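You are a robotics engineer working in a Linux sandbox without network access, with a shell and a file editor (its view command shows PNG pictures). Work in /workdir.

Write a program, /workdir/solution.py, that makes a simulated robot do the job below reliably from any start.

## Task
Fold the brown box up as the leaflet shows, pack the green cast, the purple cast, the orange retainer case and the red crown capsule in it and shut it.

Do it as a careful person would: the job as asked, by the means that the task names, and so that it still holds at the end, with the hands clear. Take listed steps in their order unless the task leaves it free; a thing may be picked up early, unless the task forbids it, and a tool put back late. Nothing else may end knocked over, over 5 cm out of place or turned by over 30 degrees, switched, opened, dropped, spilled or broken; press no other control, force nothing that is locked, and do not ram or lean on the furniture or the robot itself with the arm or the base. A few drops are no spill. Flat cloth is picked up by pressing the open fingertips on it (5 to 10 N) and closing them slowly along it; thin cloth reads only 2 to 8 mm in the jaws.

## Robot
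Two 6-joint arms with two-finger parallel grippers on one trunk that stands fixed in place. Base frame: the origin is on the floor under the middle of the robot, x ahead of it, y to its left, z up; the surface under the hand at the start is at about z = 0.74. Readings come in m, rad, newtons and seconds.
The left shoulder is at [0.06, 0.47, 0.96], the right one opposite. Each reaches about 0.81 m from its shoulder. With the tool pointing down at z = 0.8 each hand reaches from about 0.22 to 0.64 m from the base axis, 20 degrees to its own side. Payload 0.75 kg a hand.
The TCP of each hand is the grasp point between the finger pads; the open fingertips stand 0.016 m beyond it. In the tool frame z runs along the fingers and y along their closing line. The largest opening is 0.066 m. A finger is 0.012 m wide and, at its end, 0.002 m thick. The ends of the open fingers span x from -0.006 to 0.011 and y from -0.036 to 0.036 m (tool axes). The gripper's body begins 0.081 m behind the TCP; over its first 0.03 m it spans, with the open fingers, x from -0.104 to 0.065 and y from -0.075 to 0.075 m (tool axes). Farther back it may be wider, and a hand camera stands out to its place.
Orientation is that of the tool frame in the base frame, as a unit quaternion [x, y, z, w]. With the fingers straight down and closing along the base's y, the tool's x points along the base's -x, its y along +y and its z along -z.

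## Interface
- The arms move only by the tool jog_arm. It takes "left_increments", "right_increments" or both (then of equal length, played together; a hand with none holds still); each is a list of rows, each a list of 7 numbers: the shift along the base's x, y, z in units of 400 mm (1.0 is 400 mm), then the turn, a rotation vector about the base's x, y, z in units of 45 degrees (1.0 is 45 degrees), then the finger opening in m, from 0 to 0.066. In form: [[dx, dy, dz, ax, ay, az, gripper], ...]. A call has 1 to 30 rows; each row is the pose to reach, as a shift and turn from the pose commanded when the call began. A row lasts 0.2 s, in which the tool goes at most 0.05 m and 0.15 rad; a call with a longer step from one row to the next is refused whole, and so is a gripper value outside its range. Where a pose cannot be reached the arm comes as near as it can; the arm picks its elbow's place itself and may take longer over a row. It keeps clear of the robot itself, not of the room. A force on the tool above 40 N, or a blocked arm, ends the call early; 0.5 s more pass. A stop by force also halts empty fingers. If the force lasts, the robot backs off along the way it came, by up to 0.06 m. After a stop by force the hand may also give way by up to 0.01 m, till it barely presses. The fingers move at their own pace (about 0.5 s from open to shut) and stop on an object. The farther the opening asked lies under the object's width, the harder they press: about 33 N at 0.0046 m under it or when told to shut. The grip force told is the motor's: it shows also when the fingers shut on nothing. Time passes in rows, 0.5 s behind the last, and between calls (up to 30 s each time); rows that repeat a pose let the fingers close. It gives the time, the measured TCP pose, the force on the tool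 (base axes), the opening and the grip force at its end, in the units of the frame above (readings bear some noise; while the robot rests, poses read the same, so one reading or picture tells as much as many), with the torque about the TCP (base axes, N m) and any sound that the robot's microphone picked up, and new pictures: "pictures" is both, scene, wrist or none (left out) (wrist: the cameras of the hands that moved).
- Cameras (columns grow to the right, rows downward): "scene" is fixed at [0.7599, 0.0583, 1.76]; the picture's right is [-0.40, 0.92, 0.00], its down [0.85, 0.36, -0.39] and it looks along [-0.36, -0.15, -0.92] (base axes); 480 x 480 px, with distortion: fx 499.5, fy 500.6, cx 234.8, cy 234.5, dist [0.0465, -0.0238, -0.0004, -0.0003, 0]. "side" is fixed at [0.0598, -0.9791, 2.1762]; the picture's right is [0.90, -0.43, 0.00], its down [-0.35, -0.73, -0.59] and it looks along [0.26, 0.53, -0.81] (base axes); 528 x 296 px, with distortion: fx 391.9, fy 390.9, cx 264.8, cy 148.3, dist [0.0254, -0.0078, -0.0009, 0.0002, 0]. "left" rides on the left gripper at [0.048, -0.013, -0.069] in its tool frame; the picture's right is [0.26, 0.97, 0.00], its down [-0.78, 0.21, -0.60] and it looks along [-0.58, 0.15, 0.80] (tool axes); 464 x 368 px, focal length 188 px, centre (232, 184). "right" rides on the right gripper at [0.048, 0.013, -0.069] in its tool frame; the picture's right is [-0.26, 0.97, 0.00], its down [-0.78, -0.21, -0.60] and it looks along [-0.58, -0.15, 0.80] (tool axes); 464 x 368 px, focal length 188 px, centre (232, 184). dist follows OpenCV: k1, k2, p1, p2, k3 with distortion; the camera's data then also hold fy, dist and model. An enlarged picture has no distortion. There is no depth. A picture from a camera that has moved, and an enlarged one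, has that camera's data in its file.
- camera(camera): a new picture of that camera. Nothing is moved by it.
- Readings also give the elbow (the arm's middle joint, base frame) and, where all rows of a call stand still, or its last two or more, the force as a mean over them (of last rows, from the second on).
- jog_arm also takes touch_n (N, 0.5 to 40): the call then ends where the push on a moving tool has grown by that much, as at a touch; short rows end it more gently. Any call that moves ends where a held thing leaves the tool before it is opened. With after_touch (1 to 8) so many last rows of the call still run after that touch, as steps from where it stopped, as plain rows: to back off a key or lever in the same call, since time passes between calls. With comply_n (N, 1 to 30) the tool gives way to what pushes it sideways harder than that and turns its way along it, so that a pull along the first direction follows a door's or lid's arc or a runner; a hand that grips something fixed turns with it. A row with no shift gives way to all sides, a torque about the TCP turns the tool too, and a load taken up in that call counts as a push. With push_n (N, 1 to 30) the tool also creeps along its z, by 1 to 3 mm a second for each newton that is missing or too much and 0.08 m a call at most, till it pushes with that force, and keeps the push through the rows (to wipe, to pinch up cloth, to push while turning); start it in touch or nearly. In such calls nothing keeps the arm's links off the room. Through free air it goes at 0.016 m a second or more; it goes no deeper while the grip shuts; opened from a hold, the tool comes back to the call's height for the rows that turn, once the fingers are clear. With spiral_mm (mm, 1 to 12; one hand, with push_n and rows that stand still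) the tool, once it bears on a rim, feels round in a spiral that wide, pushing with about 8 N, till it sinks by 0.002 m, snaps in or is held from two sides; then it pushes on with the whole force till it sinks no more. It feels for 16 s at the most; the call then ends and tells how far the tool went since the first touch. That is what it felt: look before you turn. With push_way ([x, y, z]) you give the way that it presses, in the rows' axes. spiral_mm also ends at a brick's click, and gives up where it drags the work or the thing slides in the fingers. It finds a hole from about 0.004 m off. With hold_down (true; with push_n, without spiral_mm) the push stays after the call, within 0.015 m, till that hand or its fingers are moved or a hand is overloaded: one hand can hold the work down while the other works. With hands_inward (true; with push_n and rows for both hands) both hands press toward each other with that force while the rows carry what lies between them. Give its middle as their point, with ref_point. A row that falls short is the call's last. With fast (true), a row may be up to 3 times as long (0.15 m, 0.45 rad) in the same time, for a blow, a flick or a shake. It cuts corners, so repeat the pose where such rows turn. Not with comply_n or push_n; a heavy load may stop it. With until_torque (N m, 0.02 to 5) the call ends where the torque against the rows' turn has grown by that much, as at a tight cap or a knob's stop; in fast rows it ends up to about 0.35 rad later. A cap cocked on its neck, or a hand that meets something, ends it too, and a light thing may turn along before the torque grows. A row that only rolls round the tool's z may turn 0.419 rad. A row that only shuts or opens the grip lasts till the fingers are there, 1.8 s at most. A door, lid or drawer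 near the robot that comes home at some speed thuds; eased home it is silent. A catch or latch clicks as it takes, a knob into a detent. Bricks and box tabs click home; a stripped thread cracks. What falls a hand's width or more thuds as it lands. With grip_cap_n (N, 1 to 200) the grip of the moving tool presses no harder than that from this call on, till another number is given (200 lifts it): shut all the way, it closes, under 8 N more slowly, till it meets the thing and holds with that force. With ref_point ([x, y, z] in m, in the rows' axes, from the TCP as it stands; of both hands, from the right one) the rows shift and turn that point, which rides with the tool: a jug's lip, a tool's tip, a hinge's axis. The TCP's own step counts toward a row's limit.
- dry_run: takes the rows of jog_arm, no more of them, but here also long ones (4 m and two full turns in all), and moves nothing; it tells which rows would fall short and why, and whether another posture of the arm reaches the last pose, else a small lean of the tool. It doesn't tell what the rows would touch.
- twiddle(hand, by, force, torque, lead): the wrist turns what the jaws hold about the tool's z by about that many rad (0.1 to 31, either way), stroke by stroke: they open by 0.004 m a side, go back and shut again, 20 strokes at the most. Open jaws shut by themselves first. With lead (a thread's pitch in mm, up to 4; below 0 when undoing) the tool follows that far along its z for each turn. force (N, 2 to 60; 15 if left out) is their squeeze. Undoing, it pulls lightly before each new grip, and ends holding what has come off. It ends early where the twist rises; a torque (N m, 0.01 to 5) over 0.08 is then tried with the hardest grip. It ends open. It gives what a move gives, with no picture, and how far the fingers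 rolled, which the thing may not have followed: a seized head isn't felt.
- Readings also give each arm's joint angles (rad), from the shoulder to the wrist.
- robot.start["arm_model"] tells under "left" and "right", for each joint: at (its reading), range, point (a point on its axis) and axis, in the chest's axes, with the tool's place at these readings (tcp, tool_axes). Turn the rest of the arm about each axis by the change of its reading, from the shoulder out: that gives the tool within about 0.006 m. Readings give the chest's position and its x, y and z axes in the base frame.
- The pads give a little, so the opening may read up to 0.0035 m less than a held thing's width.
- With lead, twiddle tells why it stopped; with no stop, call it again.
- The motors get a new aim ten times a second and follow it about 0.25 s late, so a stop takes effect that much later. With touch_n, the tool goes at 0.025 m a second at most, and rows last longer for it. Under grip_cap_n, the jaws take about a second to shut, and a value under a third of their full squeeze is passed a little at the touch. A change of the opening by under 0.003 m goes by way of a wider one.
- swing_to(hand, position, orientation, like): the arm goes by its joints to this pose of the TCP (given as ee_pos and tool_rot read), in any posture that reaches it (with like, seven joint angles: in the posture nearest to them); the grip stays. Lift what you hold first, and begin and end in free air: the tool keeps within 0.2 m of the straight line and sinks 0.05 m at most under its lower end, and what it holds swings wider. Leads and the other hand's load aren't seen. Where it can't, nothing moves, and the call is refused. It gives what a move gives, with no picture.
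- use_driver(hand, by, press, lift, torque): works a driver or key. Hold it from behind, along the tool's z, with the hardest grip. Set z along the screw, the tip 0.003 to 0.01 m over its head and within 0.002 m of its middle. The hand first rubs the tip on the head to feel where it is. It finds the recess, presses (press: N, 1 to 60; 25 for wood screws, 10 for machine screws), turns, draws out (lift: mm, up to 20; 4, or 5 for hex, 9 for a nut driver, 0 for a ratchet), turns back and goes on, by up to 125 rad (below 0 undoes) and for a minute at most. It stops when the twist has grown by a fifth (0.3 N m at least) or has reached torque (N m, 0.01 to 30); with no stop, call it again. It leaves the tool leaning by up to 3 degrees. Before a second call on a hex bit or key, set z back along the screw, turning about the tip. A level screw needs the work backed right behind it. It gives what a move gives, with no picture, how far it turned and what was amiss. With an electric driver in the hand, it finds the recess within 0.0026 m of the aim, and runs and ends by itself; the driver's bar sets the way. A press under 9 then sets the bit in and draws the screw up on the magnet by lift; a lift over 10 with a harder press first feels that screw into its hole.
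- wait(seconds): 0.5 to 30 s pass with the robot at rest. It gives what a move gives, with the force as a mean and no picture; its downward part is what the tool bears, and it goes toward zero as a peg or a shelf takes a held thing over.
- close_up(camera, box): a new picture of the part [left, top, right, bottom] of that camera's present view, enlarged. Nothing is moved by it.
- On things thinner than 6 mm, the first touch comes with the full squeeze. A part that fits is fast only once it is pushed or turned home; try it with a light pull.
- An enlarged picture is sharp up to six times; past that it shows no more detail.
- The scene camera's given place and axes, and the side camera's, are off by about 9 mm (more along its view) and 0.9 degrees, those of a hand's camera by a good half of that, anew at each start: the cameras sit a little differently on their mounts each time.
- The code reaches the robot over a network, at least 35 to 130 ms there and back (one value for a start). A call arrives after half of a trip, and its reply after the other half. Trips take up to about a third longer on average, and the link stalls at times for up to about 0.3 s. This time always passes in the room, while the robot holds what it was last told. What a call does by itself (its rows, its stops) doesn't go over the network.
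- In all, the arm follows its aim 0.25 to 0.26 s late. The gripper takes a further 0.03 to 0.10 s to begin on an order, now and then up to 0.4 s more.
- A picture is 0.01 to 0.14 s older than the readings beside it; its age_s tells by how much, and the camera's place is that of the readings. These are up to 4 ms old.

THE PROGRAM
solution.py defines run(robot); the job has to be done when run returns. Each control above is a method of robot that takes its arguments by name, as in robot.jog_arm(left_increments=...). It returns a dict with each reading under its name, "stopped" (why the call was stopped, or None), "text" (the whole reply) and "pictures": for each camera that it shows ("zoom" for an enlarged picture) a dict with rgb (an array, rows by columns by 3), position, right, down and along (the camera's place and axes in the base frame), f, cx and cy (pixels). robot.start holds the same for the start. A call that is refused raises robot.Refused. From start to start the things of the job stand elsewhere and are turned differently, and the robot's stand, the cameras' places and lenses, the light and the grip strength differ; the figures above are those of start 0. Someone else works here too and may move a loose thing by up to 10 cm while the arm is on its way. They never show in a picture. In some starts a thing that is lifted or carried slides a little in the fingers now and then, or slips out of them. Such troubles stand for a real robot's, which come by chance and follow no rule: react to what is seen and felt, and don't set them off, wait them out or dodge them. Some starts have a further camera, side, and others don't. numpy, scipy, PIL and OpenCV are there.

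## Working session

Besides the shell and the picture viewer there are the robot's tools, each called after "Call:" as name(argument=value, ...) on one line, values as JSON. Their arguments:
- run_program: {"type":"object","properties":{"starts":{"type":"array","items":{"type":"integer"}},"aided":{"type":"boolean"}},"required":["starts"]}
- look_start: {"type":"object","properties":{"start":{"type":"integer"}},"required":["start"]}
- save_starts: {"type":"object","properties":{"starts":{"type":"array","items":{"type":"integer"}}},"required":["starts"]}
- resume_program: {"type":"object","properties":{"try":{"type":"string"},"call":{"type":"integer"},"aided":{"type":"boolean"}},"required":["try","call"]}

Start 0 reads:
t: 0.0
left_ee_pos: [0.3499, 0.0535, 1.017]
left_tool_rot: [0.001, 1.0, 0.006, -0.004]
left_force: [0.9, 0.7, 0.1]
left_wrist_torque: [0.0, -0.01, -0.01]
left_gripper_width: 0.0661
left_grip_force: 0.1
left_joint angles: [0.962, 0.572, 0.0, 0.876, 0.002, 1.709, 0.96]
left_elbow: [0.1822, 0.2958, 1.18]
right_ee_pos: [0.3687, -0.283, 1.0163]
right_tool_rot: [0.0, 1.0, -0.002, -0.004]
right_force: [-0.7, -0.3, 0.0]
right_wrist_torque: [-0.07, 0.02, -0.02]
right_gripper_width: 0.0661
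right_grip_force: 0.2
right_joint angles: [0.545, 0.021, 0.0, 1.693, 0.002, 1.436, 0.543]
right_elbow: [0.116, -0.4361, 1.2591]
chest position: [-0.0001, 0.0, 0.9599]
chest axes: [[1.0, -0.0004, 0.0], [0.0004, 1.0, 0.0], [0.0, 0.0, 1.0]]
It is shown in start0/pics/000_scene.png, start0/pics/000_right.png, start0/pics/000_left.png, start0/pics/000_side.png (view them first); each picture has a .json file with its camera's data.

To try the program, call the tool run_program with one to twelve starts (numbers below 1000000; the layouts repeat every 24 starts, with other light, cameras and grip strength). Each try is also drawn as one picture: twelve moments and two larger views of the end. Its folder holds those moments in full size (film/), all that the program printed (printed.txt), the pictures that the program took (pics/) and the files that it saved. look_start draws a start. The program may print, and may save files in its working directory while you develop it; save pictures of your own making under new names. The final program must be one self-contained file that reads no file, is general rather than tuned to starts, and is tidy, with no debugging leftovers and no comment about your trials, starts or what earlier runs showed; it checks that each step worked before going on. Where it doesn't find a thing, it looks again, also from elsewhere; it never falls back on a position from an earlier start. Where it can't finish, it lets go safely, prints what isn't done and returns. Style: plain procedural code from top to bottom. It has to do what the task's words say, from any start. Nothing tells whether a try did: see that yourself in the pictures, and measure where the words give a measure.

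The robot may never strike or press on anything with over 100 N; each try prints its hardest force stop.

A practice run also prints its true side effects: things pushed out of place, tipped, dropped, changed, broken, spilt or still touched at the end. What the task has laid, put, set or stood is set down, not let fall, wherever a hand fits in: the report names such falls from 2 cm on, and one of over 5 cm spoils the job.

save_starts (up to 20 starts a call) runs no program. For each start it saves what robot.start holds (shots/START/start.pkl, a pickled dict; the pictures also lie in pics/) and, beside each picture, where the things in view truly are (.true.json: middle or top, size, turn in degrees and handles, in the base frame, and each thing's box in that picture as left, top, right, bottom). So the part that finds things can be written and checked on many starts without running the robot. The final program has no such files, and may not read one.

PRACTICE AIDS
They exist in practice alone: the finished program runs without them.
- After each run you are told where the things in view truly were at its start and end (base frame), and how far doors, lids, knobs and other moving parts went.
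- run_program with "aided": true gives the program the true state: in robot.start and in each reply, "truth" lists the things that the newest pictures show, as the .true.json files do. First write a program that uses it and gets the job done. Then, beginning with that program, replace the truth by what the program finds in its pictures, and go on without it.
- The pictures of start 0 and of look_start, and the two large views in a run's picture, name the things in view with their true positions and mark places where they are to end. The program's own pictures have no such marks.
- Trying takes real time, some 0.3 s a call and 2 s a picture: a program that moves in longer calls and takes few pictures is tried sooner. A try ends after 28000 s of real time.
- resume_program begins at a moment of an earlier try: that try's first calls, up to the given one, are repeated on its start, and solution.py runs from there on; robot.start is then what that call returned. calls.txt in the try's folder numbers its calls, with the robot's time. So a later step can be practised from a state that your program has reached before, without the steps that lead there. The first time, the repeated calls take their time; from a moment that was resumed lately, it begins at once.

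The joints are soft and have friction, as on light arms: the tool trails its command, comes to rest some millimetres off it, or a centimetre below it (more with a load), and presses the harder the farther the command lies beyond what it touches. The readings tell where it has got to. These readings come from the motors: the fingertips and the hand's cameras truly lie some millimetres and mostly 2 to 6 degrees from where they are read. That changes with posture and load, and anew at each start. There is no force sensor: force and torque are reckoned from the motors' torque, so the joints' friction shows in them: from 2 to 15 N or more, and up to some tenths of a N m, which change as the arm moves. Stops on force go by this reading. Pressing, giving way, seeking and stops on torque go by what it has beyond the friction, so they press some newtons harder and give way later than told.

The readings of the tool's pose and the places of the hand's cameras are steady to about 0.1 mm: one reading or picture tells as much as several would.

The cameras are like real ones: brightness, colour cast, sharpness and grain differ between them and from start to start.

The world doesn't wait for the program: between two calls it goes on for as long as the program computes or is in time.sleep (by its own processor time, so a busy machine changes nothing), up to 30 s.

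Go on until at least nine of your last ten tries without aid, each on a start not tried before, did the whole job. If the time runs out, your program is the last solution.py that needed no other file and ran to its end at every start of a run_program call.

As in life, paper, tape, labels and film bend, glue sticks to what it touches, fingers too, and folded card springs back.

```bash
cd /workdir; ls -laR . | head -60; nproc; free -g; python3 -c "import cv2, scipy, numpy; print(cv2.__version__, scipy.__version__, numpy.__version__)"
```

```text
.:
total 16
drwxr-xr-x  4 agent agent 4096 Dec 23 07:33 .
drwxr-xr-x 22 root  root  4096 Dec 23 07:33 ..
drwxr-xr-x  2 agent agent 4096 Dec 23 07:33 pics
drwxr-xr-x  3 agent agent 4096 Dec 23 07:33 start0

./pics:
total 8
drwxr-xr-x 2 agent agent 4096 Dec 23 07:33 .
drwxr-xr-x 4 agent agent 4096 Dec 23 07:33 ..

./start0:
total 12
drwxr-xr-x 3 agent agent 4096 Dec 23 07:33 .
drwxr-xr-x 4 agent agent 4096 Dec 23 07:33 ..
drwxr-xr-x 2 agent agent 4096 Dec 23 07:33 pics

./start0/pics:
total 1108
drwxr-xr-x 2 agent agent   4096 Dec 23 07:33 .
drwxr-xr-x 3 agent agent   4096 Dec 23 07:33 ..
-rw-r--r-- 1 agent agent    196 Jan  1  1970 000_left.json
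-rw-r--r-- 1 agent agent 235025 Jan  1  1970 000_left.png
-rw-r--r-- 1 agent agent    199 Jan  1  1970 000_right.json
-rw-r--r-- 1 agent agent 226966 Jan  1  1970 000_right.png
-rw-r--r-- 1 agent agent    276 Jan  1  1970 000_scene.json
-rw-r--r-- 1 agent agent 369383 Jan  1  1970 000_scene.png
-rw-r--r-- 1 agent agent    277 Jan  1  1970 000_side.json
-rw-r--r-- 1 agent agent 269374 Jan  1  1970 000_side.png
2
               total        used        free      shared  buff/cache   available
Mem:               3           0           3           0           0           3
Swap:              0           0           0
4.12.0 1.16.1 2.3.5
```

View /workdir/start0/pics/000_scene.png

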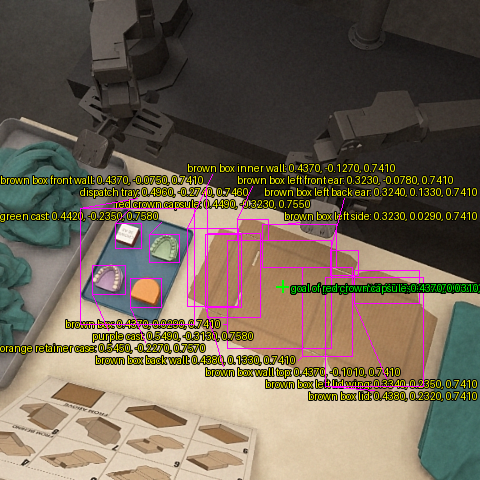

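View /workdir/start0/pics/000_right.png

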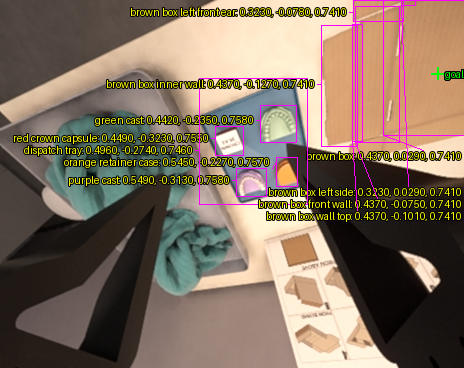

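View /workdir/start0/pics/000_left.png

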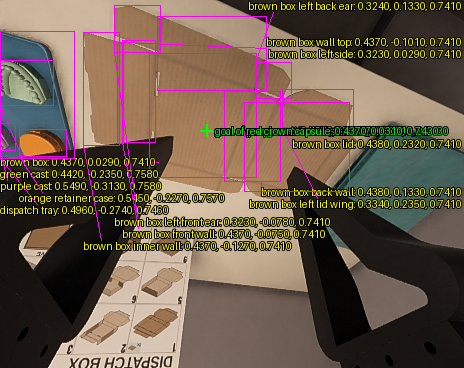

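View /workdir/start0/pics/000_side.png

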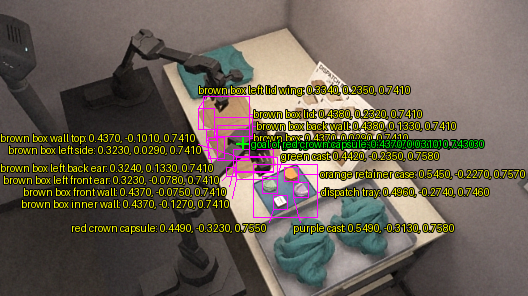

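Call:
save_starts(starts=[0,1,2,3,4,5,6,7,8,9,10,11,12,13,14,15,16,17,18,19])

```text
shots/0: start.pkl, pics/000_scene.true.json, pics/000_right.true.json, pics/000_left.true.json, pics/000_side.true.json
shots/1: start.pkl, pics/000_scene.true.json, pics/000_right.true.json, pics/000_left.true.json, pics/000_side.true.json
shots/2: start.pkl, pics/000_scene.true.json, pics/000_right.true.json, pics/000_left.true.json, pics/000_side.true.json
shots/3: start.pkl, pics/000_scene.true.json, pics/000_right.true.json, pics/000_left.true.json, pics/000_side.true.json
shots/4: start.pkl, pics/000_scene.true.json, pics/000_right.true.json, pics/000_left.true.json, pics/000_side.true.json
shots/5: start.pkl, pics/000_scene.true.json, pics/000_right.true.json, pics/000_left.true.json, pics/000_side.true.json
shots/6: start.pkl, pics/000_scene.true.json, pics/000_right.true.json, pics/000_left.true.json, pics/000_side.true.json
shots/7: start.pkl, pics/000_scene.true.json, pics/000_right.true.json, pics/000_left.true.json, pics/000_side.true.json
shots/8: start.pkl, pics/000_scene.true.json, pics/000_right.true.json, pics/000_left.true.json, pics/000_side.true.json
shots/9: start.pkl, pics/000_scene.true.json, pics/000_right.true.json, pics/000_left.true.json, pics/000_side.true.json
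shots/10: start.pkl, pics/000_scene.true.json, pics/000_right.true.json, pics/000_left.true.json, pics/000_side.true.json
shots/11: start.pkl, pics/000_scene.true.json, pics/000_right.true.json, pics/000_left.true.json, pics/000_side.true.json
shots/12: start.pkl, pics/000_scene.true.json, pics/000_right.true.json, pics/000_left.true.json, pics/000_side.true.json
shots/13: start.pkl, pics/000_scene.true.json, pics/000_right.true.json, pics/000_left.true.json, pics/000_side.true.json
shots/14: start.pkl, pics/000_scene.true.json, pics/000_right.true.json, pics/000_left.true.json, pics/000_side.true.json
shots/15: start.pkl, pics/000_scene.true.json, pics/000_right.true.json, pics/000_left.true.json, pics/000_side.true.json
shots/16: start.pkl, pics/000_scene.true.json, pics/000_right.true.json, pics/000_left.true.json, pics/000_side.true.json
shots/17: start.pkl, pics/000_scene.true.json, pics/000_right.true.json, pics/000_left.true.json, pics/000_side.true.json
shots/18: start.pkl, pics/000_scene.true.json, pics/000_right.true.json, pics/000_left.true.json, pics/000_side.true.json
shots/19: start.pkl, pics/000_scene.true.json, pics/000_right.true.json, pics/000_left.true.json, pics/000_side.true.json
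```

```bash
cd /workdir; cat start0/pics/*.json
```

```text
{"position": [0.3027, 0.0405, 1.0867], "right": [-0.254, 0.9671, 0.013], "down": [0.7815, 0.1973, 0.5918], "along": [0.5698, 0.1605, -0.8059], "f": 188.1, "cx": 232.0, "cy": 184.0, "age_s": 0.094}{"position": [0.3214, -0.2698, 1.0853], "right": [0.2556, 0.9668, -0.0058], "down": [0.78, -0.2026, 0.5921], "along": [0.5712, -0.1558, -0.8059], "f": 188.1, "cx": 232.0, "cy": 184.0, "age_s": 0.118}{"position": [0.7599, 0.0583, 1.76], "right": [-0.3951, 0.9186, 0.0], "down": [0.8466, 0.3641, -0.3883], "along": [-0.3567, -0.1534, -0.9215], "f": 499.5, "cx": 234.8, "cy": 234.5, "fy": 500.6, "dist": [0.0465, -0.0238, -0.0004, -0.0003, 0], "model": "radial", "age_s": 0.124}{"position": [0.0598, -0.9791, 2.1762], "right": [0.9004, -0.435, 0.0], "down": [-0.3516, -0.7279, -0.5887], "along": [0.2561, 0.5301, -0.8084], "f": 391.9, "cx": 264.8, "cy": 148.3, "fy": 390.9, "dist": [0.0254, -0.0078, -0.0009, 0.0002, 0], "model": "radial", "age_s": 0.102}
```

```bash
cd /workdir; ls -R shots/0; python3 -c "
import json
d=json.load(open('shots/0/pics/000_scene.true.json'))
print(json.dumps(d,indent=None)[:10000])
import pickle
s=pickle.load(open('shots/0/start.pkl','rb'))
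for k,v in s.items():
    if k=='pictures':
        for c,p in v.items(): print(c,{a:(b if a!='rgb' else b.shape) for a,b in p.items()})
    else: print(k,':',v)
"
```

```text
shots/0:
pics
start.pkl

shots/0/pics:
000_left.json
000_left.png
000_left.true.json
000_right.json
000_right.png
000_right.true.json
000_scene.json
000_scene.png
000_scene.true.json
000_side.json
000_side.png
000_side.true.json
{"time_s": 0.0, "things": [{"name": "brown box", "centre": [0.437, 0.029, 0.741], "size": [0.183, 0.163, 0.003], "yaw": 0.0, "tilt": 0, "foot_top_z": [0.74, 0.743], "box": [227, 240, 331, 348]}, {"name": "green cast", "centre": [0.442, -0.235, 0.758], "size": [0.062, 0.055, 0.028], "yaw": -87.0, "tilt": 0, "foot_top_z": [0.744, 0.772], "box": [149, 234, 179, 262]}, {"name": "brown box inside", "top": [0.437, 0.031, 0.743], "size": [0.156, 0.126], "yaw": 0.0}, {"name": "purple cast", "centre": [0.549, -0.313, 0.758], "size": [0.062, 0.055, 0.028], "yaw": -87.0, "tilt": 0, "foot_top_z": [0.744, 0.772], "box": [92, 265, 125, 294]}, {"name": "orange retainer case", "centre": [0.545, -0.227, 0.757], "size": [0.056, 0.049, 0.026], "yaw": -87.0, "tilt": 0, "foot_top_z": [0.744, 0.77], "box": [130, 278, 161, 307]}, {"name": "red crown capsule", "centre": [0.449, -0.323, 0.755], "size": [0.04, 0.04, 0.022], "yaw": -87.0, "tilt": 0, "foot_top_z": [0.744, 0.766], "box": [115, 223, 141, 248]}, {"name": "brown box left side", "centre": [0.323, 0.029, 0.741], "moves": "turns", "axis": [0.0, 1.0, 0.0], "pivot": [0.346, 0.029, 0.741], "now": 0.0, "shut_open": [90.0, 0.0], "box": [262, 224, 336, 267]}, {"name": "brown box left back ear", "centre": [0.324, 0.133, 0.741], "handles": [[0.333, 0.152, 0.741]], "moves": "turns", "axis": [1.0, 0.0, 0.0], "pivot": [0.323, 0.107, 0.741], "now": 0.0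, "shut_open": [90.0, 0.0], "box": [330, 250, 358, 275]}, {"name": "brown box back wall", "centre": [0.438, 0.133, 0.741], "moves": "turns", "axis": [1.0, 0.0, 0.0], "pivot": [0.438, 0.11, 0.741], "now": -0.0, "shut_open": [90.0, 0.0], "box": [302, 267, 352, 356]}, {"name": "dispatch tray", "centre": [0.496, -0.274, 0.746], "size": [0.172, 0.22, 0.012], "yaw": -87.0, "tilt": 0, "foot_top_z": [0.74, 0.752], "box": [80, 208, 194, 324]}, {"name": "brown box left front ear", "centre": [0.323, -0.078, 0.741], "handles": [[0.332, -0.1, 0.741]], "moves": "turns", "axis": [-1.0, 0.0, 0.0], "pivot": [0.322, -0.049, 0.741], "now": -0.0, "shut_open": [90.0, 0.0], "box": [237, 219, 268, 240]}, {"name": "brown box front wall", "centre": [0.437, -0.075, 0.741], "moves": "turns", "axis": [-1.0, 0.0, 0.0], "pivot": [0.437, -0.053, 0.741], "now": -0.0, "shut_open": [90.0, 0.0], "box": [207, 233, 260, 317]}, {"name": "brown box inner wall", "centre": [0.437, -0.127, 0.741], "handles": [[0.437, -0.141, 0.741]], "moves": "turns", "axis": [-1.0, 0.0, 0.0], "pivot": [0.437, -0.105, 0.741], "now": 0.0, "shut_open": [90.0, 0.0], "box": [187, 228, 238, 306]}, {"name": "brown box wall top", "centre": [0.437, -0.101, 0.741], "moves": "turns", "axis": [-1.0, 0.0, 0.0], "pivot": [0.437, -0.098, 0.741], "now": -0.0, "shut_open": [90.0, 0.0], "box": [205, 234, 241, 307]}, {"name": "brown box left lid wing", "centre": [0.334, 0.235, 0.741], "handles": [[0.322, 0.245, 0.741]], "moves": "turns", "axis": [0.0, 1.0, 0.0], "pivot": [0.351, 0.232, 0.741], "now": 0.0, "shut_open": [90.0, 0.0], "box": [354, 270, 419, 303]}, {"name": "brown box lid", "centre": [0.438, 0.232, 0.741], "moves": "turns", "axis": [1.0, 0.0, 0.0], "pivot": [0.438, 0.155, 0.741], "now": 0.0, "shut_open": [90.0, 0.0], "box": [325, 277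, 423, 386]}]}
stopped : None
text : t: 0.0
left_ee_pos: [0.3499, 0.0535, 1.017]
left_tool_rot: [0.001, 1.0, 0.006, -0.004]
left_force: [0.9, 0.7, 0.1]
left_wrist_torque: [0.0, -0.01, -0.01]
left_gripper_width: 0.0661
left_grip_force: 0.1
left_joint angles: [0.962, 0.572, 0.0, 0.876, 0.002, 1.709, 0.96]
left_elbow: [0.1822, 0.2958, 1.18]
right_ee_pos: [0.3687, -0.283, 1.0163]
right_tool_rot: [0.0, 1.0, -0.002, -0.004]
right_force: [-0.7, -0.3, 0.0]
right_wrist_torque: [-0.07, 0.02, -0.02]
right_gripper_width: 0.0661
right_grip_force: 0.2
right_joint angles: [0.545, 0.021, 0.0, 1.693, 0.002, 1.436, 0.543]
right_elbow: [0.116, -0.4361, 1.2591]
chest position: [-0.0001, 0.0, 0.9599]
chest axes: [[1.0, -0.0004, 0.0], [0.0004, 1.0, 0.0], [0.0, 0.0, 1.0]]
t : 0.0
left_ee_pos : [0.3499, 0.0535, 1.017]
left_tool_rot : [0.001, 1.0, 0.006, -0.004]
left_force : [0.9, 0.7, 0.1]
left_wrist_torque : [0.0, -0.01, -0.01]
left_gripper_width : 0.0661
left_grip_force : 0.1
left_joint angles : [0.962, 0.572, 0.0, 0.876, 0.002, 1.709, 0.96]
left_elbow : [0.1822, 0.2958, 1.18]
right_ee_pos : [0.3687, -0.283, 1.0163]
right_tool_rot : [0.0, 1.0, -0.002, -0.004]
right_force : [-0.7, -0.3, 0.0]
right_wrist_torque : [-0.07, 0.02, -0.02]
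right_gripper_width : 0.0661
right_grip_force : 0.2
right_joint angles : [0.545, 0.021, 0.0, 1.693, 0.002, 1.436, 0.543]
right_elbow : [0.116, -0.4361, 1.2591]
chest position : [-0.0001, 0.0, 0.9599]
chest axes : [[1.0, -0.0004, 0.0], [0.0004, 1.0, 0.0], [0.0, 0.0, 1.0]]
scene {'position': array([0.7599, 0.0583, 1.76  ]), 'right': array([-0.3951,  0.9186,  0.    ]), 'down': array([ 0.8466,  0.3641, -0.3883]), 'along': array([-0.3567, -0.1534, -0.9215]), 'f': 499.5, 'cx': 234.8, 'cy': 234.5, 'fy': 500.6, 'dist': array([ 0.0465, -0.0238, -0.0004, -0.0003,  0.    ]), 'model': 'radial', 'age_s': 0.124, 'rgb': (480, 480, 3)}
right {'position': array([ 0.3214, -0.2698,  1.0853]), 'right': array([ 0.2556,  0.9668, -0.0058]), 'down': array([ 0.78  , -0.2026,  0.5921]), 'along': array([ 0.5712, -0.1558, -0.8059]), 'f': 188.1, 'cx': 232.0, 'cy': 184.0, 'age_s': 0.118, 'rgb': (368, 464, 3)}
left {'position': array([0.3027, 0.0405, 1.0867]), 'right': array([-0.254 ,  0.9671,  0.013 ]), 'down': array([0.7815, 0.1973, 0.5918]), 'along': array([ 0.5698,  0.1605, -0.8059]), 'f': 188.1, 'cx': 232.0, 'cy': 184.0, 'age_s': 0.094, 'rgb': (368, 464, 3)}
side {'position': array([ 0.0598, -0.9791,  2.1762]), 'right': array([ 0.9004, -0.435 ,  0.    ]), 'down': array([-0.3516, -0.7279, -0.5887]), 'along': array([ 0.2561,  0.5301, -0.8084]), 'f': 391.9, 'cx': 264.8, 'cy': 148.3, 'fy': 390.9, 'dist': array([ 0.0254, -0.0078, -0.0009,  0.0002,  0.    ]), 'model': 'radial', 'age_s': 0.102, 'rgb': (296, 528, 3)}
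arm_model : {'left': {'at': [0.96203, 0.57177, 0.0, 0.87668, 0.00175, 1.70833, 0.95958], 'range': [[-3.05433, 3.05433], [-1.81514, 1.22173], [0.0, 0.0], [0.03491, 3.10669], [-3.05433, 3.05433], [-1.8326, 2.19911], [-3.05433, 3.05433]], 'point': [[0.06, 0.47, -0.048], [0.06, 0.47, 0.0], [0.06, 0.47, 0.0], [0.1815, 0.2958, 0.2201], [0.295, 0.1329, 0.2445], [0.3518, 0.0515, 0.2567], [0.3507, 0.0527, 0.152]], 'axis': [[0.0, 0.0, -1.0], [0.8203, 0.5719, 0.0], [0.0, 0.0, 0.0], [0.8203, 0.5719, 0.0], [-0.5676, 0.8142, -0.1221], [0.8204, 0.5717, -0.0018], [0.0101, -0.0114, 0.9999]], 'slides': [False, False, False, False, False, False, False], 'tcp': [0.3498, 0.0538, 0.057], 'tool_axes': [[-1.0, 0.0018, 0.0093], [0.0019, 0.9999, 0.0113], [-0.0093, 0.0114, -0.9999]]}, 'right': {'at': [0.54454, 0.02164, 0.0, 1.69227, 0.00105, 1.43658, 0.54297], 'range': [[-3.05433, 3.05433], [-1.81514, 1.22173], [0.0, 0.0], [0.03491, 3.10669], [-3.05433, 3.05433], [-1.8326, 2.19911], [-3.05433, 3.05433]], 'point': [[0.06, -0.47, -0.0481], [0.06, -0.47, 0.0], [0.06, -0.47, 0.0], [0.1165, -0.4358, 0.2986], [0.2858, -0.3333, 0.2701], [0.3705, -0.282, 0.2558], [0.3696, -0.2824, 0.1511]], 'axis': [[0.0, 0.0, 1.0], [-0.518, 0.8554, 0.0], [0.0, 0.0, 0.0], [-0.518, 0.8554, 0.0], [0.8466, 0.5127, -0.1426], [-0.5179, 0.8555, 0.001], [-0.0082, -0.0038, -1.0]], 'slides': [False, False, False, False, False, False, False], 'tcp': [0.3689, -0.2827, 0.0561], 'tool_axes': [[-1.0, -0.0005, 0.0074], [-0.0006, 1.0, -0.0038], [-0.0074, -0.0038, -1.0]]}}
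```

Call:
save_starts(starts=[20,21,22,23])

```text
shots/20: start.pkl, pics/000_scene.true.json, pics/000_right.true.json, pics/000_left.true.json, pics/000_side.true.json
shots/21: start.pkl, pics/000_scene.true.json, pics/000_right.true.json, pics/000_left.true.json, pics/000_side.true.json
shots/22: start.pkl, pics/000_scene.true.json, pics/000_right.true.json, pics/000_left.true.json, pics/000_side.true.json
shots/23: start.pkl, pics/000_scene.true.json, pics/000_right.true.json, pics/000_left.true.json, pics/000_side.true.json
```

```bash
cd /workdir; mkdir -p tmp; python3 -c "
import pickle, numpy as np, cv2, json
ims=[]
for i in range(24):
    s=pickle.load(open(f'shots/{i}/start.pkl','rb'))
    im=s['pictures']['scene']['rgb'][:,:,::-1].copy()
    im=cv2.resize(im,(480,480))
    cv2.putText(im,str(i),(5,25),0,0.9,(0,255,255),2)
    ims.append(im)
    print(i,list(s['pictures']),s['pictures']['scene']['rgb'].shape,s['pictures']['scene']['position'],s['chest position'],s['left_ee_pos'],s['right_ee_pos'])
for k in range(2):
    cv2.imwrite(f'tmp/all{k}.png',np.vstack([np.hstack(ims[k*12+r*4:k*12+r*4+4]) for r in range(3)]))
for i in range(24):
    T={}
    import glob
    for f in glob.glob(f'shots/{i}/pics/*.true.json'):
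        for t in json.load(open(f))['things']: T[t['name']]=t
    print(i,[(n,T[n]['centre'],T[n]['size'],T[n]['yaw']) for n in ['brown box','dispatch tray']])
    print('    ',[(n[:8],t['centre'],t['yaw'],t['size']) for n,t in T.items() if 'box' not in n and 'tray' not in n])
"
```

```text
0 ['scene', 'right', 'left', 'side'] (480, 480, 3) [0.7599 0.0583 1.76  ] [-0.0001, 0.0, 0.9599] [0.3499, 0.0535, 1.017] [0.3687, -0.283, 1.0163]
1 ['scene', 'right', 'left', 'side'] (480, 480, 3) [ 0.1702 -0.0965  1.7536] [0.0, -0.0001, 0.96] [0.2882, 0.0341, 1.0613] [0.3798, -0.3808, 1.0006]
2 ['scene', 'right', 'left', 'side'] (480, 480, 3) [ 0.094  -0.1009  1.7199] [0.0001, -0.0, 0.9599] [0.3486, 0.0647, 1.0353] [0.3302, -0.304, 1.0579]
3 ['scene', 'right', 'left', 'side'] (480, 480, 3) [0.1709 0.0044 1.7671] [-0.0, 0.0, 0.9601] [0.289, -0.01, 0.9454] [0.38, -0.4309, 1.0511]
4 ['scene', 'right', 'left', 'side'] (480, 480, 3) [ 0.1829 -0.0065  1.7762] [0.0001, 0.0001, 0.9601] [0.2882, -0.0275, 0.9447] [0.3818, -0.4367, 1.0143]
5 ['scene', 'right', 'left', 'side'] (480, 480, 3) [0.0936 0.0343 1.7216] [0.0001, -0.0001, 0.96] [0.3524, 0.03, 1.0016] [0.4483, -0.3179, 1.0083]
6 ['scene', 'right', 'left', 'side'] (480, 480, 3) [ 0.2485 -0.1475  1.7375] [-0.0001, 0.0001, 0.9599] [0.2886, 0.028, 1.0759] [0.3906, -0.4141, 0.9976]
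7 ['scene', 'right', 'left', 'side'] (480, 480, 3) [ 0.272  -0.0991  1.7618] [-0.0001, 0.0001, 0.96] [0.3486, 0.0619, 1.003] [0.4173, -0.4305, 1.0156]
8 ['scene', 'right', 'left', 'side'] (480, 480, 3) [0.0797 0.0327 1.6996] [0.0, 0.0002, 0.9601] [0.3514, 0.0427, 1.0318] [0.3995, -0.3213, 1.0715]
9 ['scene', 'right', 'left', 'side'] (480, 480, 3) [0.1559 0.0261 1.7629] [0.0001, 0.0001, 0.9599] [0.2891, -0.0074, 0.9442] [0.3056, -0.3419, 1.0717]
10 ['scene', 'right', 'left', 'side'] (480, 480, 3) [0.2489 0.191  1.7569] [0.0001, 0.0, 0.9599] [0.2891, -0.0153, 0.9456] [0.3959, -0.4533, 1.0514]
11 ['scene', 'right', 'left', 'side'] (480, 480, 3) [ 0.1748 -0.0312  1.7322] [0.0, 0.0001, 0.96] [0.353, 0.031, 1.0149] [0.4086, -0.3928, 0.9692]
12 ['scene', 'right', 'left', 'side'] (480, 480, 3) [ 0.3916 -0.104   2.1601] [0.0001, -0.0001, 0.9599] [0.3526, 0.0364, 1.0165] [0.3956, -0.3616, 1.0288]
13 ['scene', 'right', 'left', 'side'] (480, 480, 3) [0.1677 0.0406 1.7648] [-0.0002, 0.0001, 0.9602] [0.3523, 0.036, 0.9926] [0.3608, -0.4222, 1.0065]
14 ['scene', 'right', 'left', 'side'] (480, 480, 3) [0.6153 0.037  1.8238] [0.0002, 0.0001, 0.96] [0.2892, -0.0095, 0.9453] [0.318, -0.3649, 1.0724]
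15 ['scene', 'right', 'left', 'side'] (480, 480, 3) [ 0.2534 -0.2176  1.7876] [-0.0001, -0.0001, 0.9601] [0.29, 0.0137, 1.0628] [0.4118, -0.3955, 1.0472]
16 ['scene', 'right', 'left', 'side'] (480, 480, 3) [ 0.1108 -0.1683  2.0783] [0.0, -0.0, 0.9599] [0.3469, 0.0685, 0.9721] [0.3999, -0.4116, 1.0214]
17 ['scene', 'right', 'left', 'side'] (480, 480, 3) [ 0.1987 -0.0916  1.7555] [-0.0, 0.0001, 0.96] [0.2851, -0.0488, 0.9447] [0.3467, -0.3874, 0.9736]
18 ['scene', 'right', 'left', 'side'] (480, 480, 3) [ 0.2298 -0.0812  1.7556] [0.0001, -0.0001, 0.9597] [0.3544, 0.0093, 1.0078] [0.3823, -0.3985, 1.0568]
19 ['scene', 'right', 'left', 'side'] (480, 480, 3) [0.1381 0.3439 2.0468] [-0.0, 0.0001, 0.9599] [0.2888, 0.0284, 1.0366] [0.3357, -0.289, 0.9868]
20 ['scene', 'right', 'left', 'side'] (480, 480, 3) [ 0.0207 -0.1126  1.7703] [-0.0002, -0.0001, 0.9601] [0.2895, 0.0196, 1.0701] [0.4009, -0.4349, 1.0638]
21 ['scene', 'right', 'left', 'side'] (480, 480, 3) [ 4.9070e-01 -5.0000e-04  1.7742e+00] [-0.0001, 0.0002, 0.9598] [0.29, 0.0094, 1.0623] [0.4534, -0.3965, 1.046]
22 ['scene', 'right', 'left', 'side'] (480, 480, 3) [ 0.287  -0.273   1.7012] [-0.0001, -0.0002, 0.9599] [0.353, 0.0317, 1.0274] [0.3551, -0.3789, 1.0274]
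23 ['scene', 'right', 'left', 'side'] (480, 480, 3) [0.25   0.2608 1.7212] [0.0001, -0.0, 0.96] [0.2897, 0.0113, 1.0388] [0.3642, -0.2556, 1.0528]
0 [('brown box', [0.437, 0.029, 0.741], [0.183, 0.163, 0.003], 0.0), ('dispatch tray', [0.496, -0.274, 0.746], [0.172, 0.22, 0.012], -87.0)]
     [('green ca', [0.442, -0.235, 0.758], -87.0, [0.062, 0.055, 0.028]), ('purple c', [0.549, -0.313, 0.758], -87.0, [0.062, 0.055, 0.028]), ('orange r', [0.545, -0.227, 0.757], -87.0, [0.056, 0.049, 0.026]), ('red crow', [0.449, -0.323, 0.755], -87.0, [0.04, 0.04, 0.022])]
1 [('brown box', [0.355, 0.014, 0.741], [0.183, 0.163, 0.003], -31.0), ('dispatch tray', [0.42, -0.269, 0.746], [0.172, 0.22, 0.012], -87.0)]Traceback (most recent call last):
  File "<string>", line 19, in <module>
    print('    ',[(n[:8],t['centre'],t['yaw'],t['size']) for n,t in T.items() if 'box' not in n and 'tray' not in n])
                                     ~^^^^^^^
KeyError: 'yaw'
```

View /workdir/tmp/all0.png

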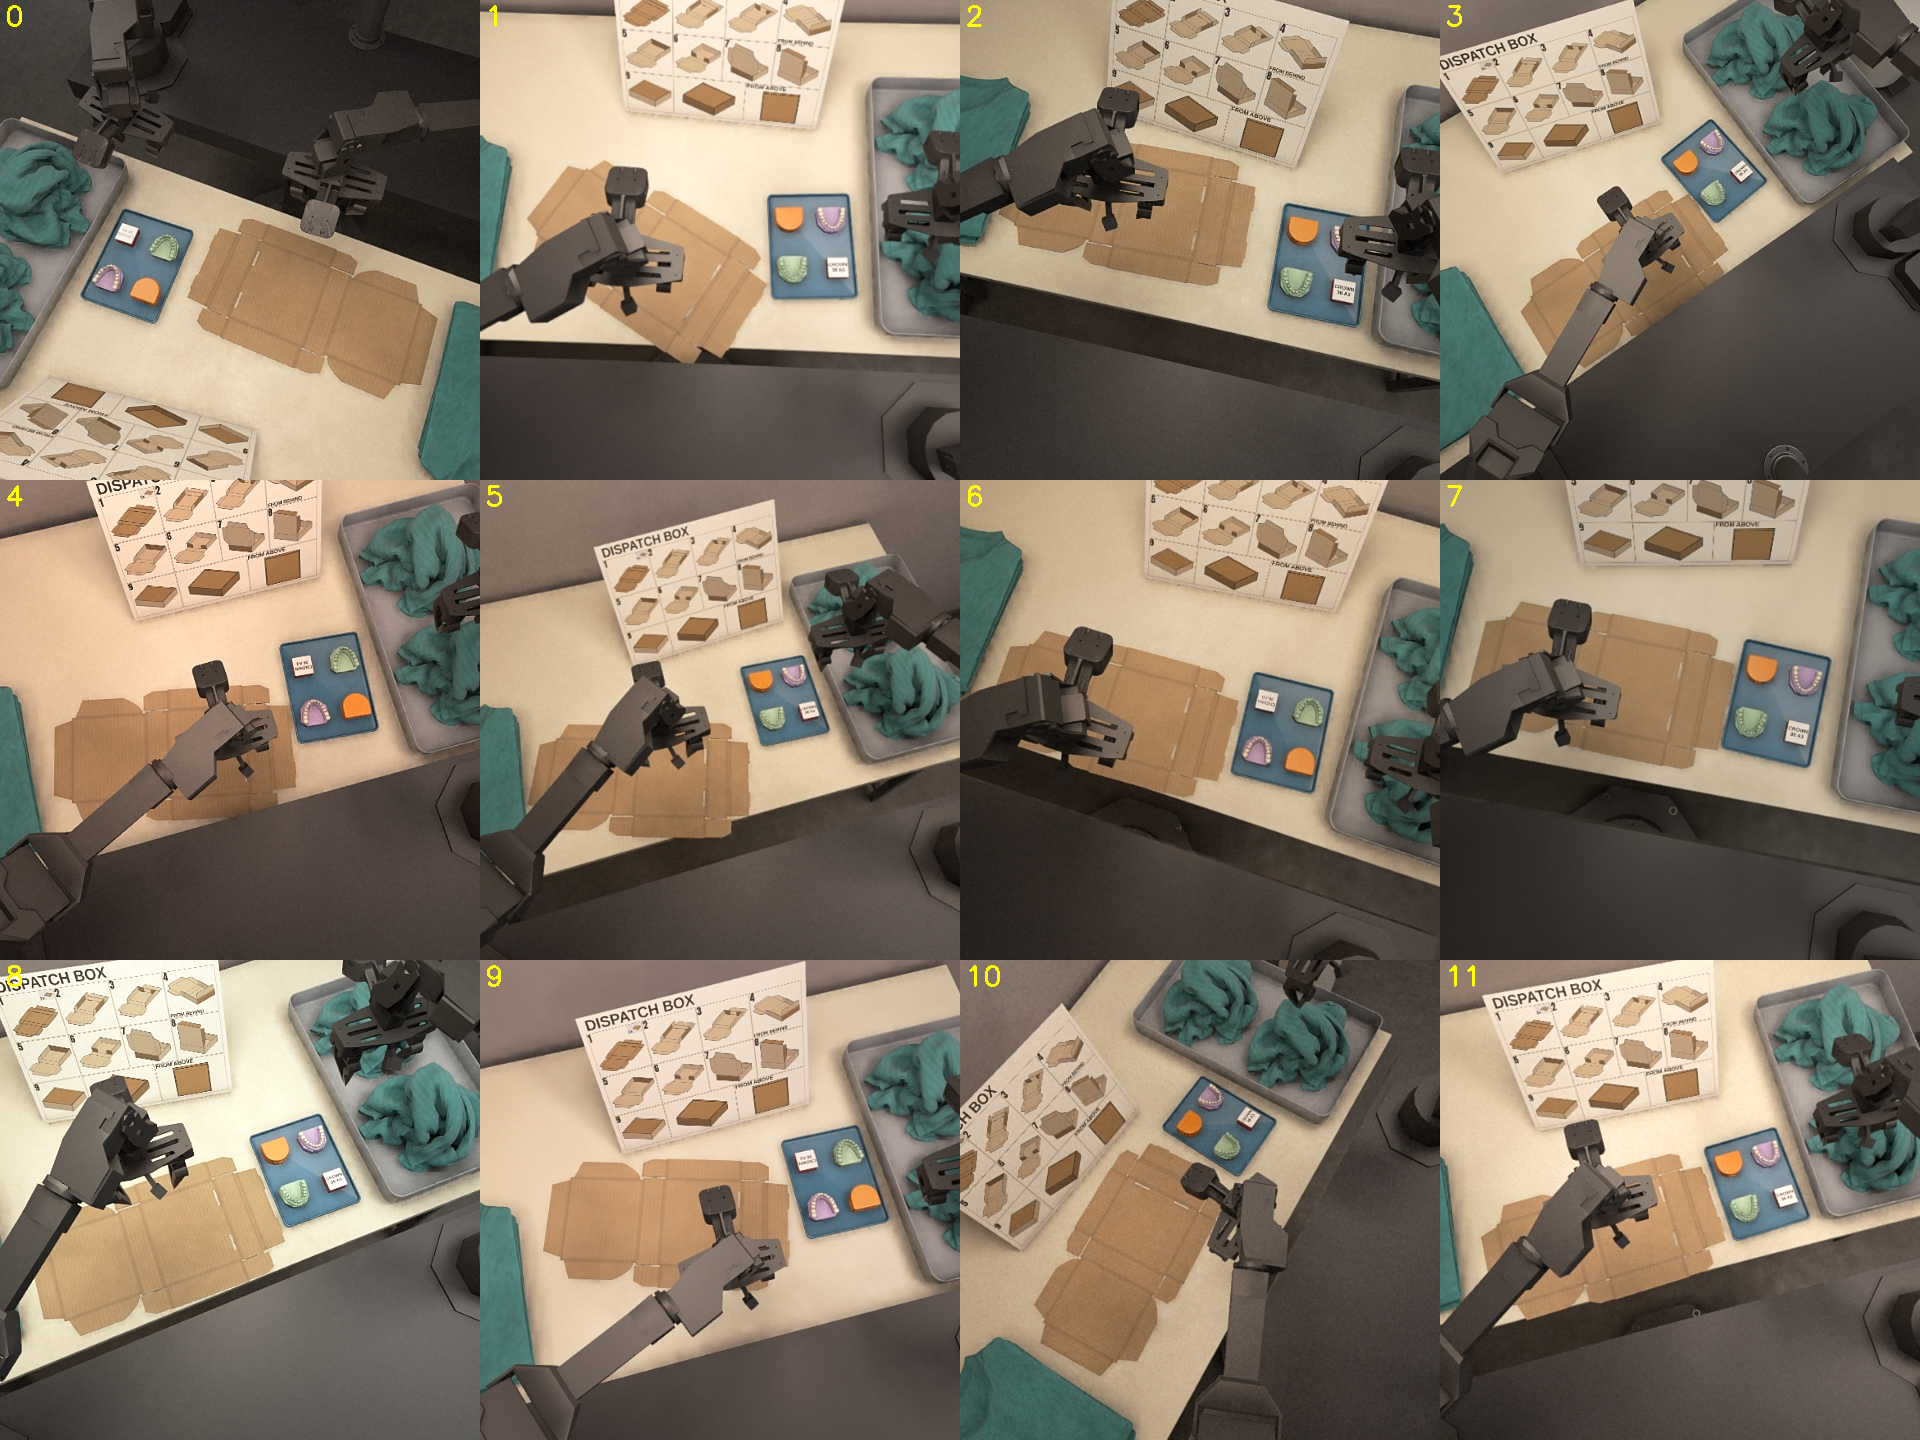

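View /workdir/tmp/all1.png

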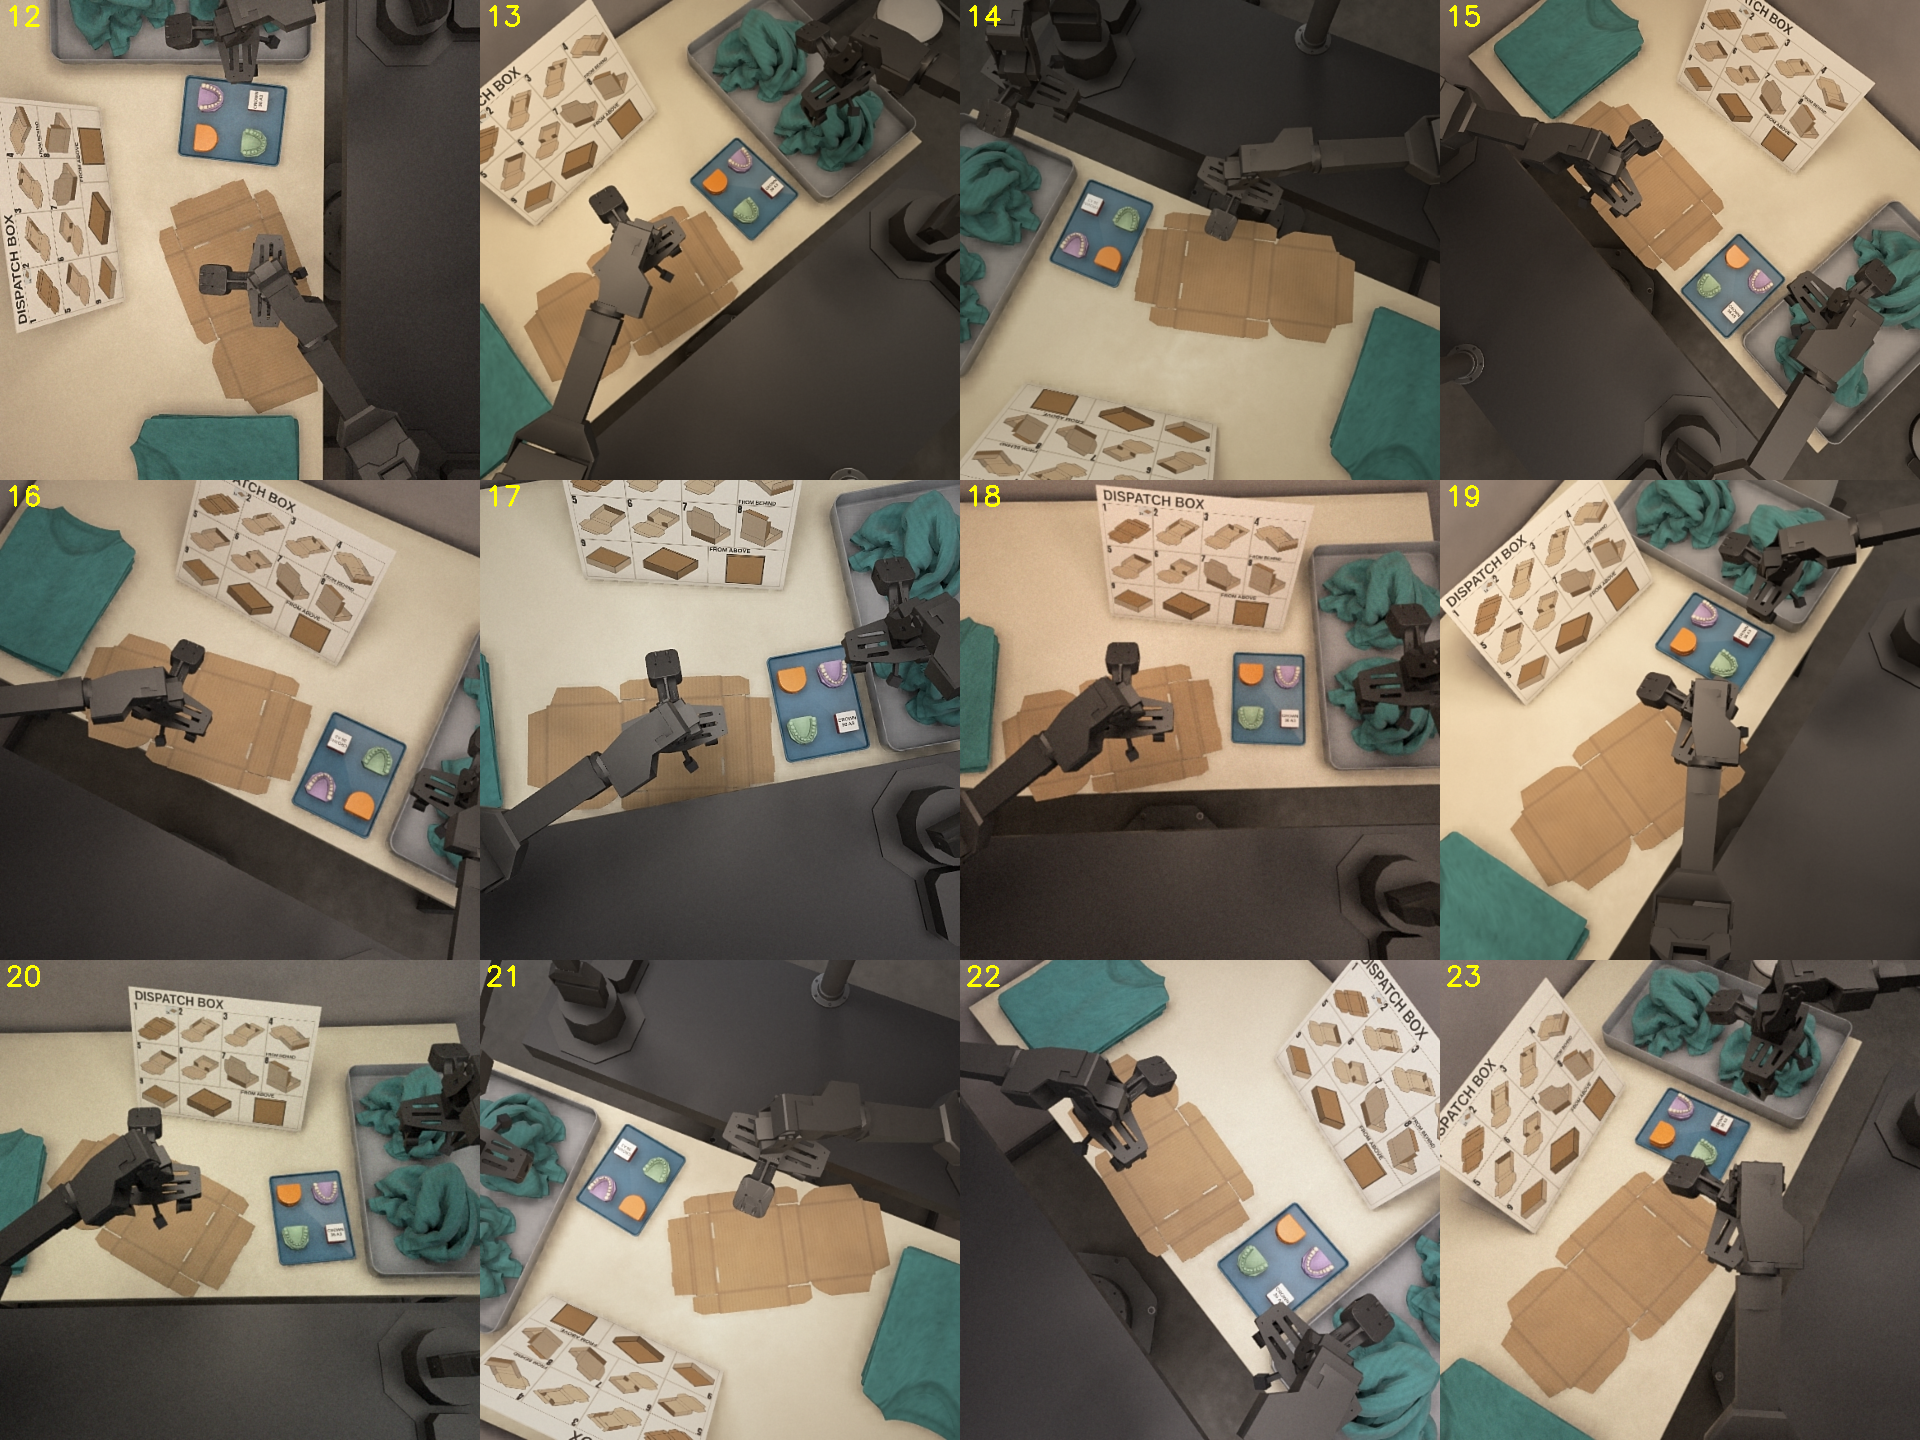

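```bash
cd /workdir; python3 -c "
import json,glob
names=set()
for i in range(24):
    T={}
    for f in glob.glob(f'shots/{i}/pics/*.true.json'):
        for t in json.load(open(f))['things']: T[t['name']]=t
    names|=set(T)
    print(i,[(T[n]['centre'],T[n]['yaw']) for n in ['brown box','dispatch tray']], T['brown box']['size'],[(n[:3],t['centre'][:2],t.get('yaw')) for n,t in T.items() if 'box' not in n and 'tray' not in n])
    if i in(0,9):
        for n,t in T.items(): 
            if 'box' in n: print('     ',{k:v for k,v in t.items() if k!='box'})
print(names)
"
cat > solution.py <<'E'
import numpy as np, cv2, pickle
def run(robot):
    print([m for m in dir(robot) if not m.startswith('__')])
    print(robot.start.get('truth'))
    r=robot.close_up(camera='scene', box=[130,30,380,200])
    print(r['text'], r.keys())
    for k,b in enumerate([[140,45,220,125],[200,40,280,120],[260,30,340,110],[300,20,380,100],[140,85,220,165],[200,80,280,160],[260,70,340,150],[300,60,380,140],[150,120,230,200],[210,110,290,190],[280,100,360,180]]):
        r=robot.close_up(camera='scene', box=b)
        print({a:(v if a!='rgb' else v.shape) for a,v in r['pictures']['zoom'].items()}, r['t'] if 't' in r else None)
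E
```

```text
0 [([0.437, 0.029, 0.741], 0.0), ([0.496, -0.274, 0.746], -87.0)] [0.183, 0.163, 0.003] [('gre', [0.442, -0.235], -87.0), ('pur', [0.549, -0.313], -87.0), ('ora', [0.545, -0.227], -87.0), ('red', [0.449, -0.323], -87.0)]
      {'name': 'brown box', 'centre': [0.437, 0.029, 0.741], 'size': [0.183, 0.163, 0.003], 'yaw': 0.0, 'tilt': 0, 'foot_top_z': [0.74, 0.743]}
      {'name': 'brown box inside', 'top': [0.437, 0.031, 0.743], 'size': [0.156, 0.126], 'yaw': 0.0}
      {'name': 'brown box left side', 'centre': [0.323, 0.029, 0.741], 'moves': 'turns', 'axis': [0.0, 1.0, 0.0], 'pivot': [0.346, 0.029, 0.741], 'now': 0.0, 'shut_open': [90.0, 0.0]}
      {'name': 'brown box left back ear', 'centre': [0.324, 0.133, 0.741], 'handles': [[0.333, 0.152, 0.741]], 'moves': 'turns', 'axis': [1.0, 0.0, 0.0], 'pivot': [0.323, 0.107, 0.741], 'now': 0.0, 'shut_open': [90.0, 0.0]}
      {'name': 'brown box back wall', 'centre': [0.438, 0.133, 0.741], 'moves': 'turns', 'axis': [1.0, 0.0, 0.0], 'pivot': [0.438, 0.11, 0.741], 'now': -0.0, 'shut_open': [90.0, 0.0]}
      {'name': 'brown box left front ear', 'centre': [0.323, -0.078, 0.741], 'handles': [[0.332, -0.1, 0.741]], 'moves': 'turns', 'axis': [-1.0, 0.0, 0.0], 'pivot': [0.322, -0.049, 0.741], 'now': -0.0, 'shut_open': [90.0, 0.0]}
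      {'name': 'brown box front wall', 'centre': [0.437, -0.075, 0.741], 'moves': 'turns', 'axis': [-1.0, 0.0, 0.0], 'pivot': [0.437, -0.053, 0.741], 'now': -0.0, 'shut_open': [90.0, 0.0]}
      {'name': 'brown box inner wall', 'centre': [0.437, -0.127, 0.741], 'handles': [[0.437, -0.141, 0.741]], 'moves': 'turns', 'axis': [-1.0, 0.0, 0.0], 'pivot': [0.437, -0.105, 0.741], 'now': 0.0, 'shut_open': [90.0, 0.0]}
      {'name': 'brown box wall top', 'centre': [0.437, -0.101, 0.741], 'moves': 'turns', 'axis': [-1.0, 0.0, 0.0], 'pivot': [0.437, -0.098, 0.741], 'now': -0.0, 'shut_open': [90.0, 0.0]}
      {'name': 'brown box left lid wing', 'centre': [0.334, 0.235, 0.741], 'handles': [[0.322, 0.245, 0.741]], 'moves': 'turns', 'axis': [0.0, 1.0, 0.0], 'pivot': [0.351, 0.232, 0.741], 'now': 0.0, 'shut_open': [90.0, 0.0]}
      {'name': 'brown box lid', 'centre': [0.438, 0.232, 0.741], 'moves': 'turns', 'axis': [1.0, 0.0, 0.0], 'pivot': [0.438, 0.155, 0.741], 'now': 0.0, 'shut_open': [90.0, 0.0]}
1 [([0.355, 0.014, 0.741], -31.0), ([0.42, -0.269, 0.746], -87.0)] [0.183, 0.163, 0.003] [('gre', [0.367, -0.23], -87.0), ('pur', [0.473, -0.309], -87.0), ('ora', [0.47, -0.223], -87.0), ('red', [0.373, -0.319], -87.0), ('tea', [0.386, -0.55], None), ('gre', [0.515, -0.55], -90.0)]
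2 [([0.468, 0.043, 0.741], 1.0), ([0.426, -0.281, 0.746], -89.0)] [0.183, 0.163, 0.003] [('gre', [0.374, -0.24], -89.0), ('pur', [0.477, -0.322], -89.0), ('ora', [0.477, -0.236], -89.0), ('red', [0.377, -0.329], -89.0)]Traceback (most recent call last):
  File "<string>", line 9, in <module>
    print(i,[(T[n]['centre'],T[n]['yaw']) for n in ['brown box','dispatch tray']], T['brown box']['size'],[(n[:3],t['centre'][:2],t.get('yaw')) for n,t in T.items() if 'box' not in n and 'tray' not in n])
              ~^^^
KeyError: 'dispatch tray'
```

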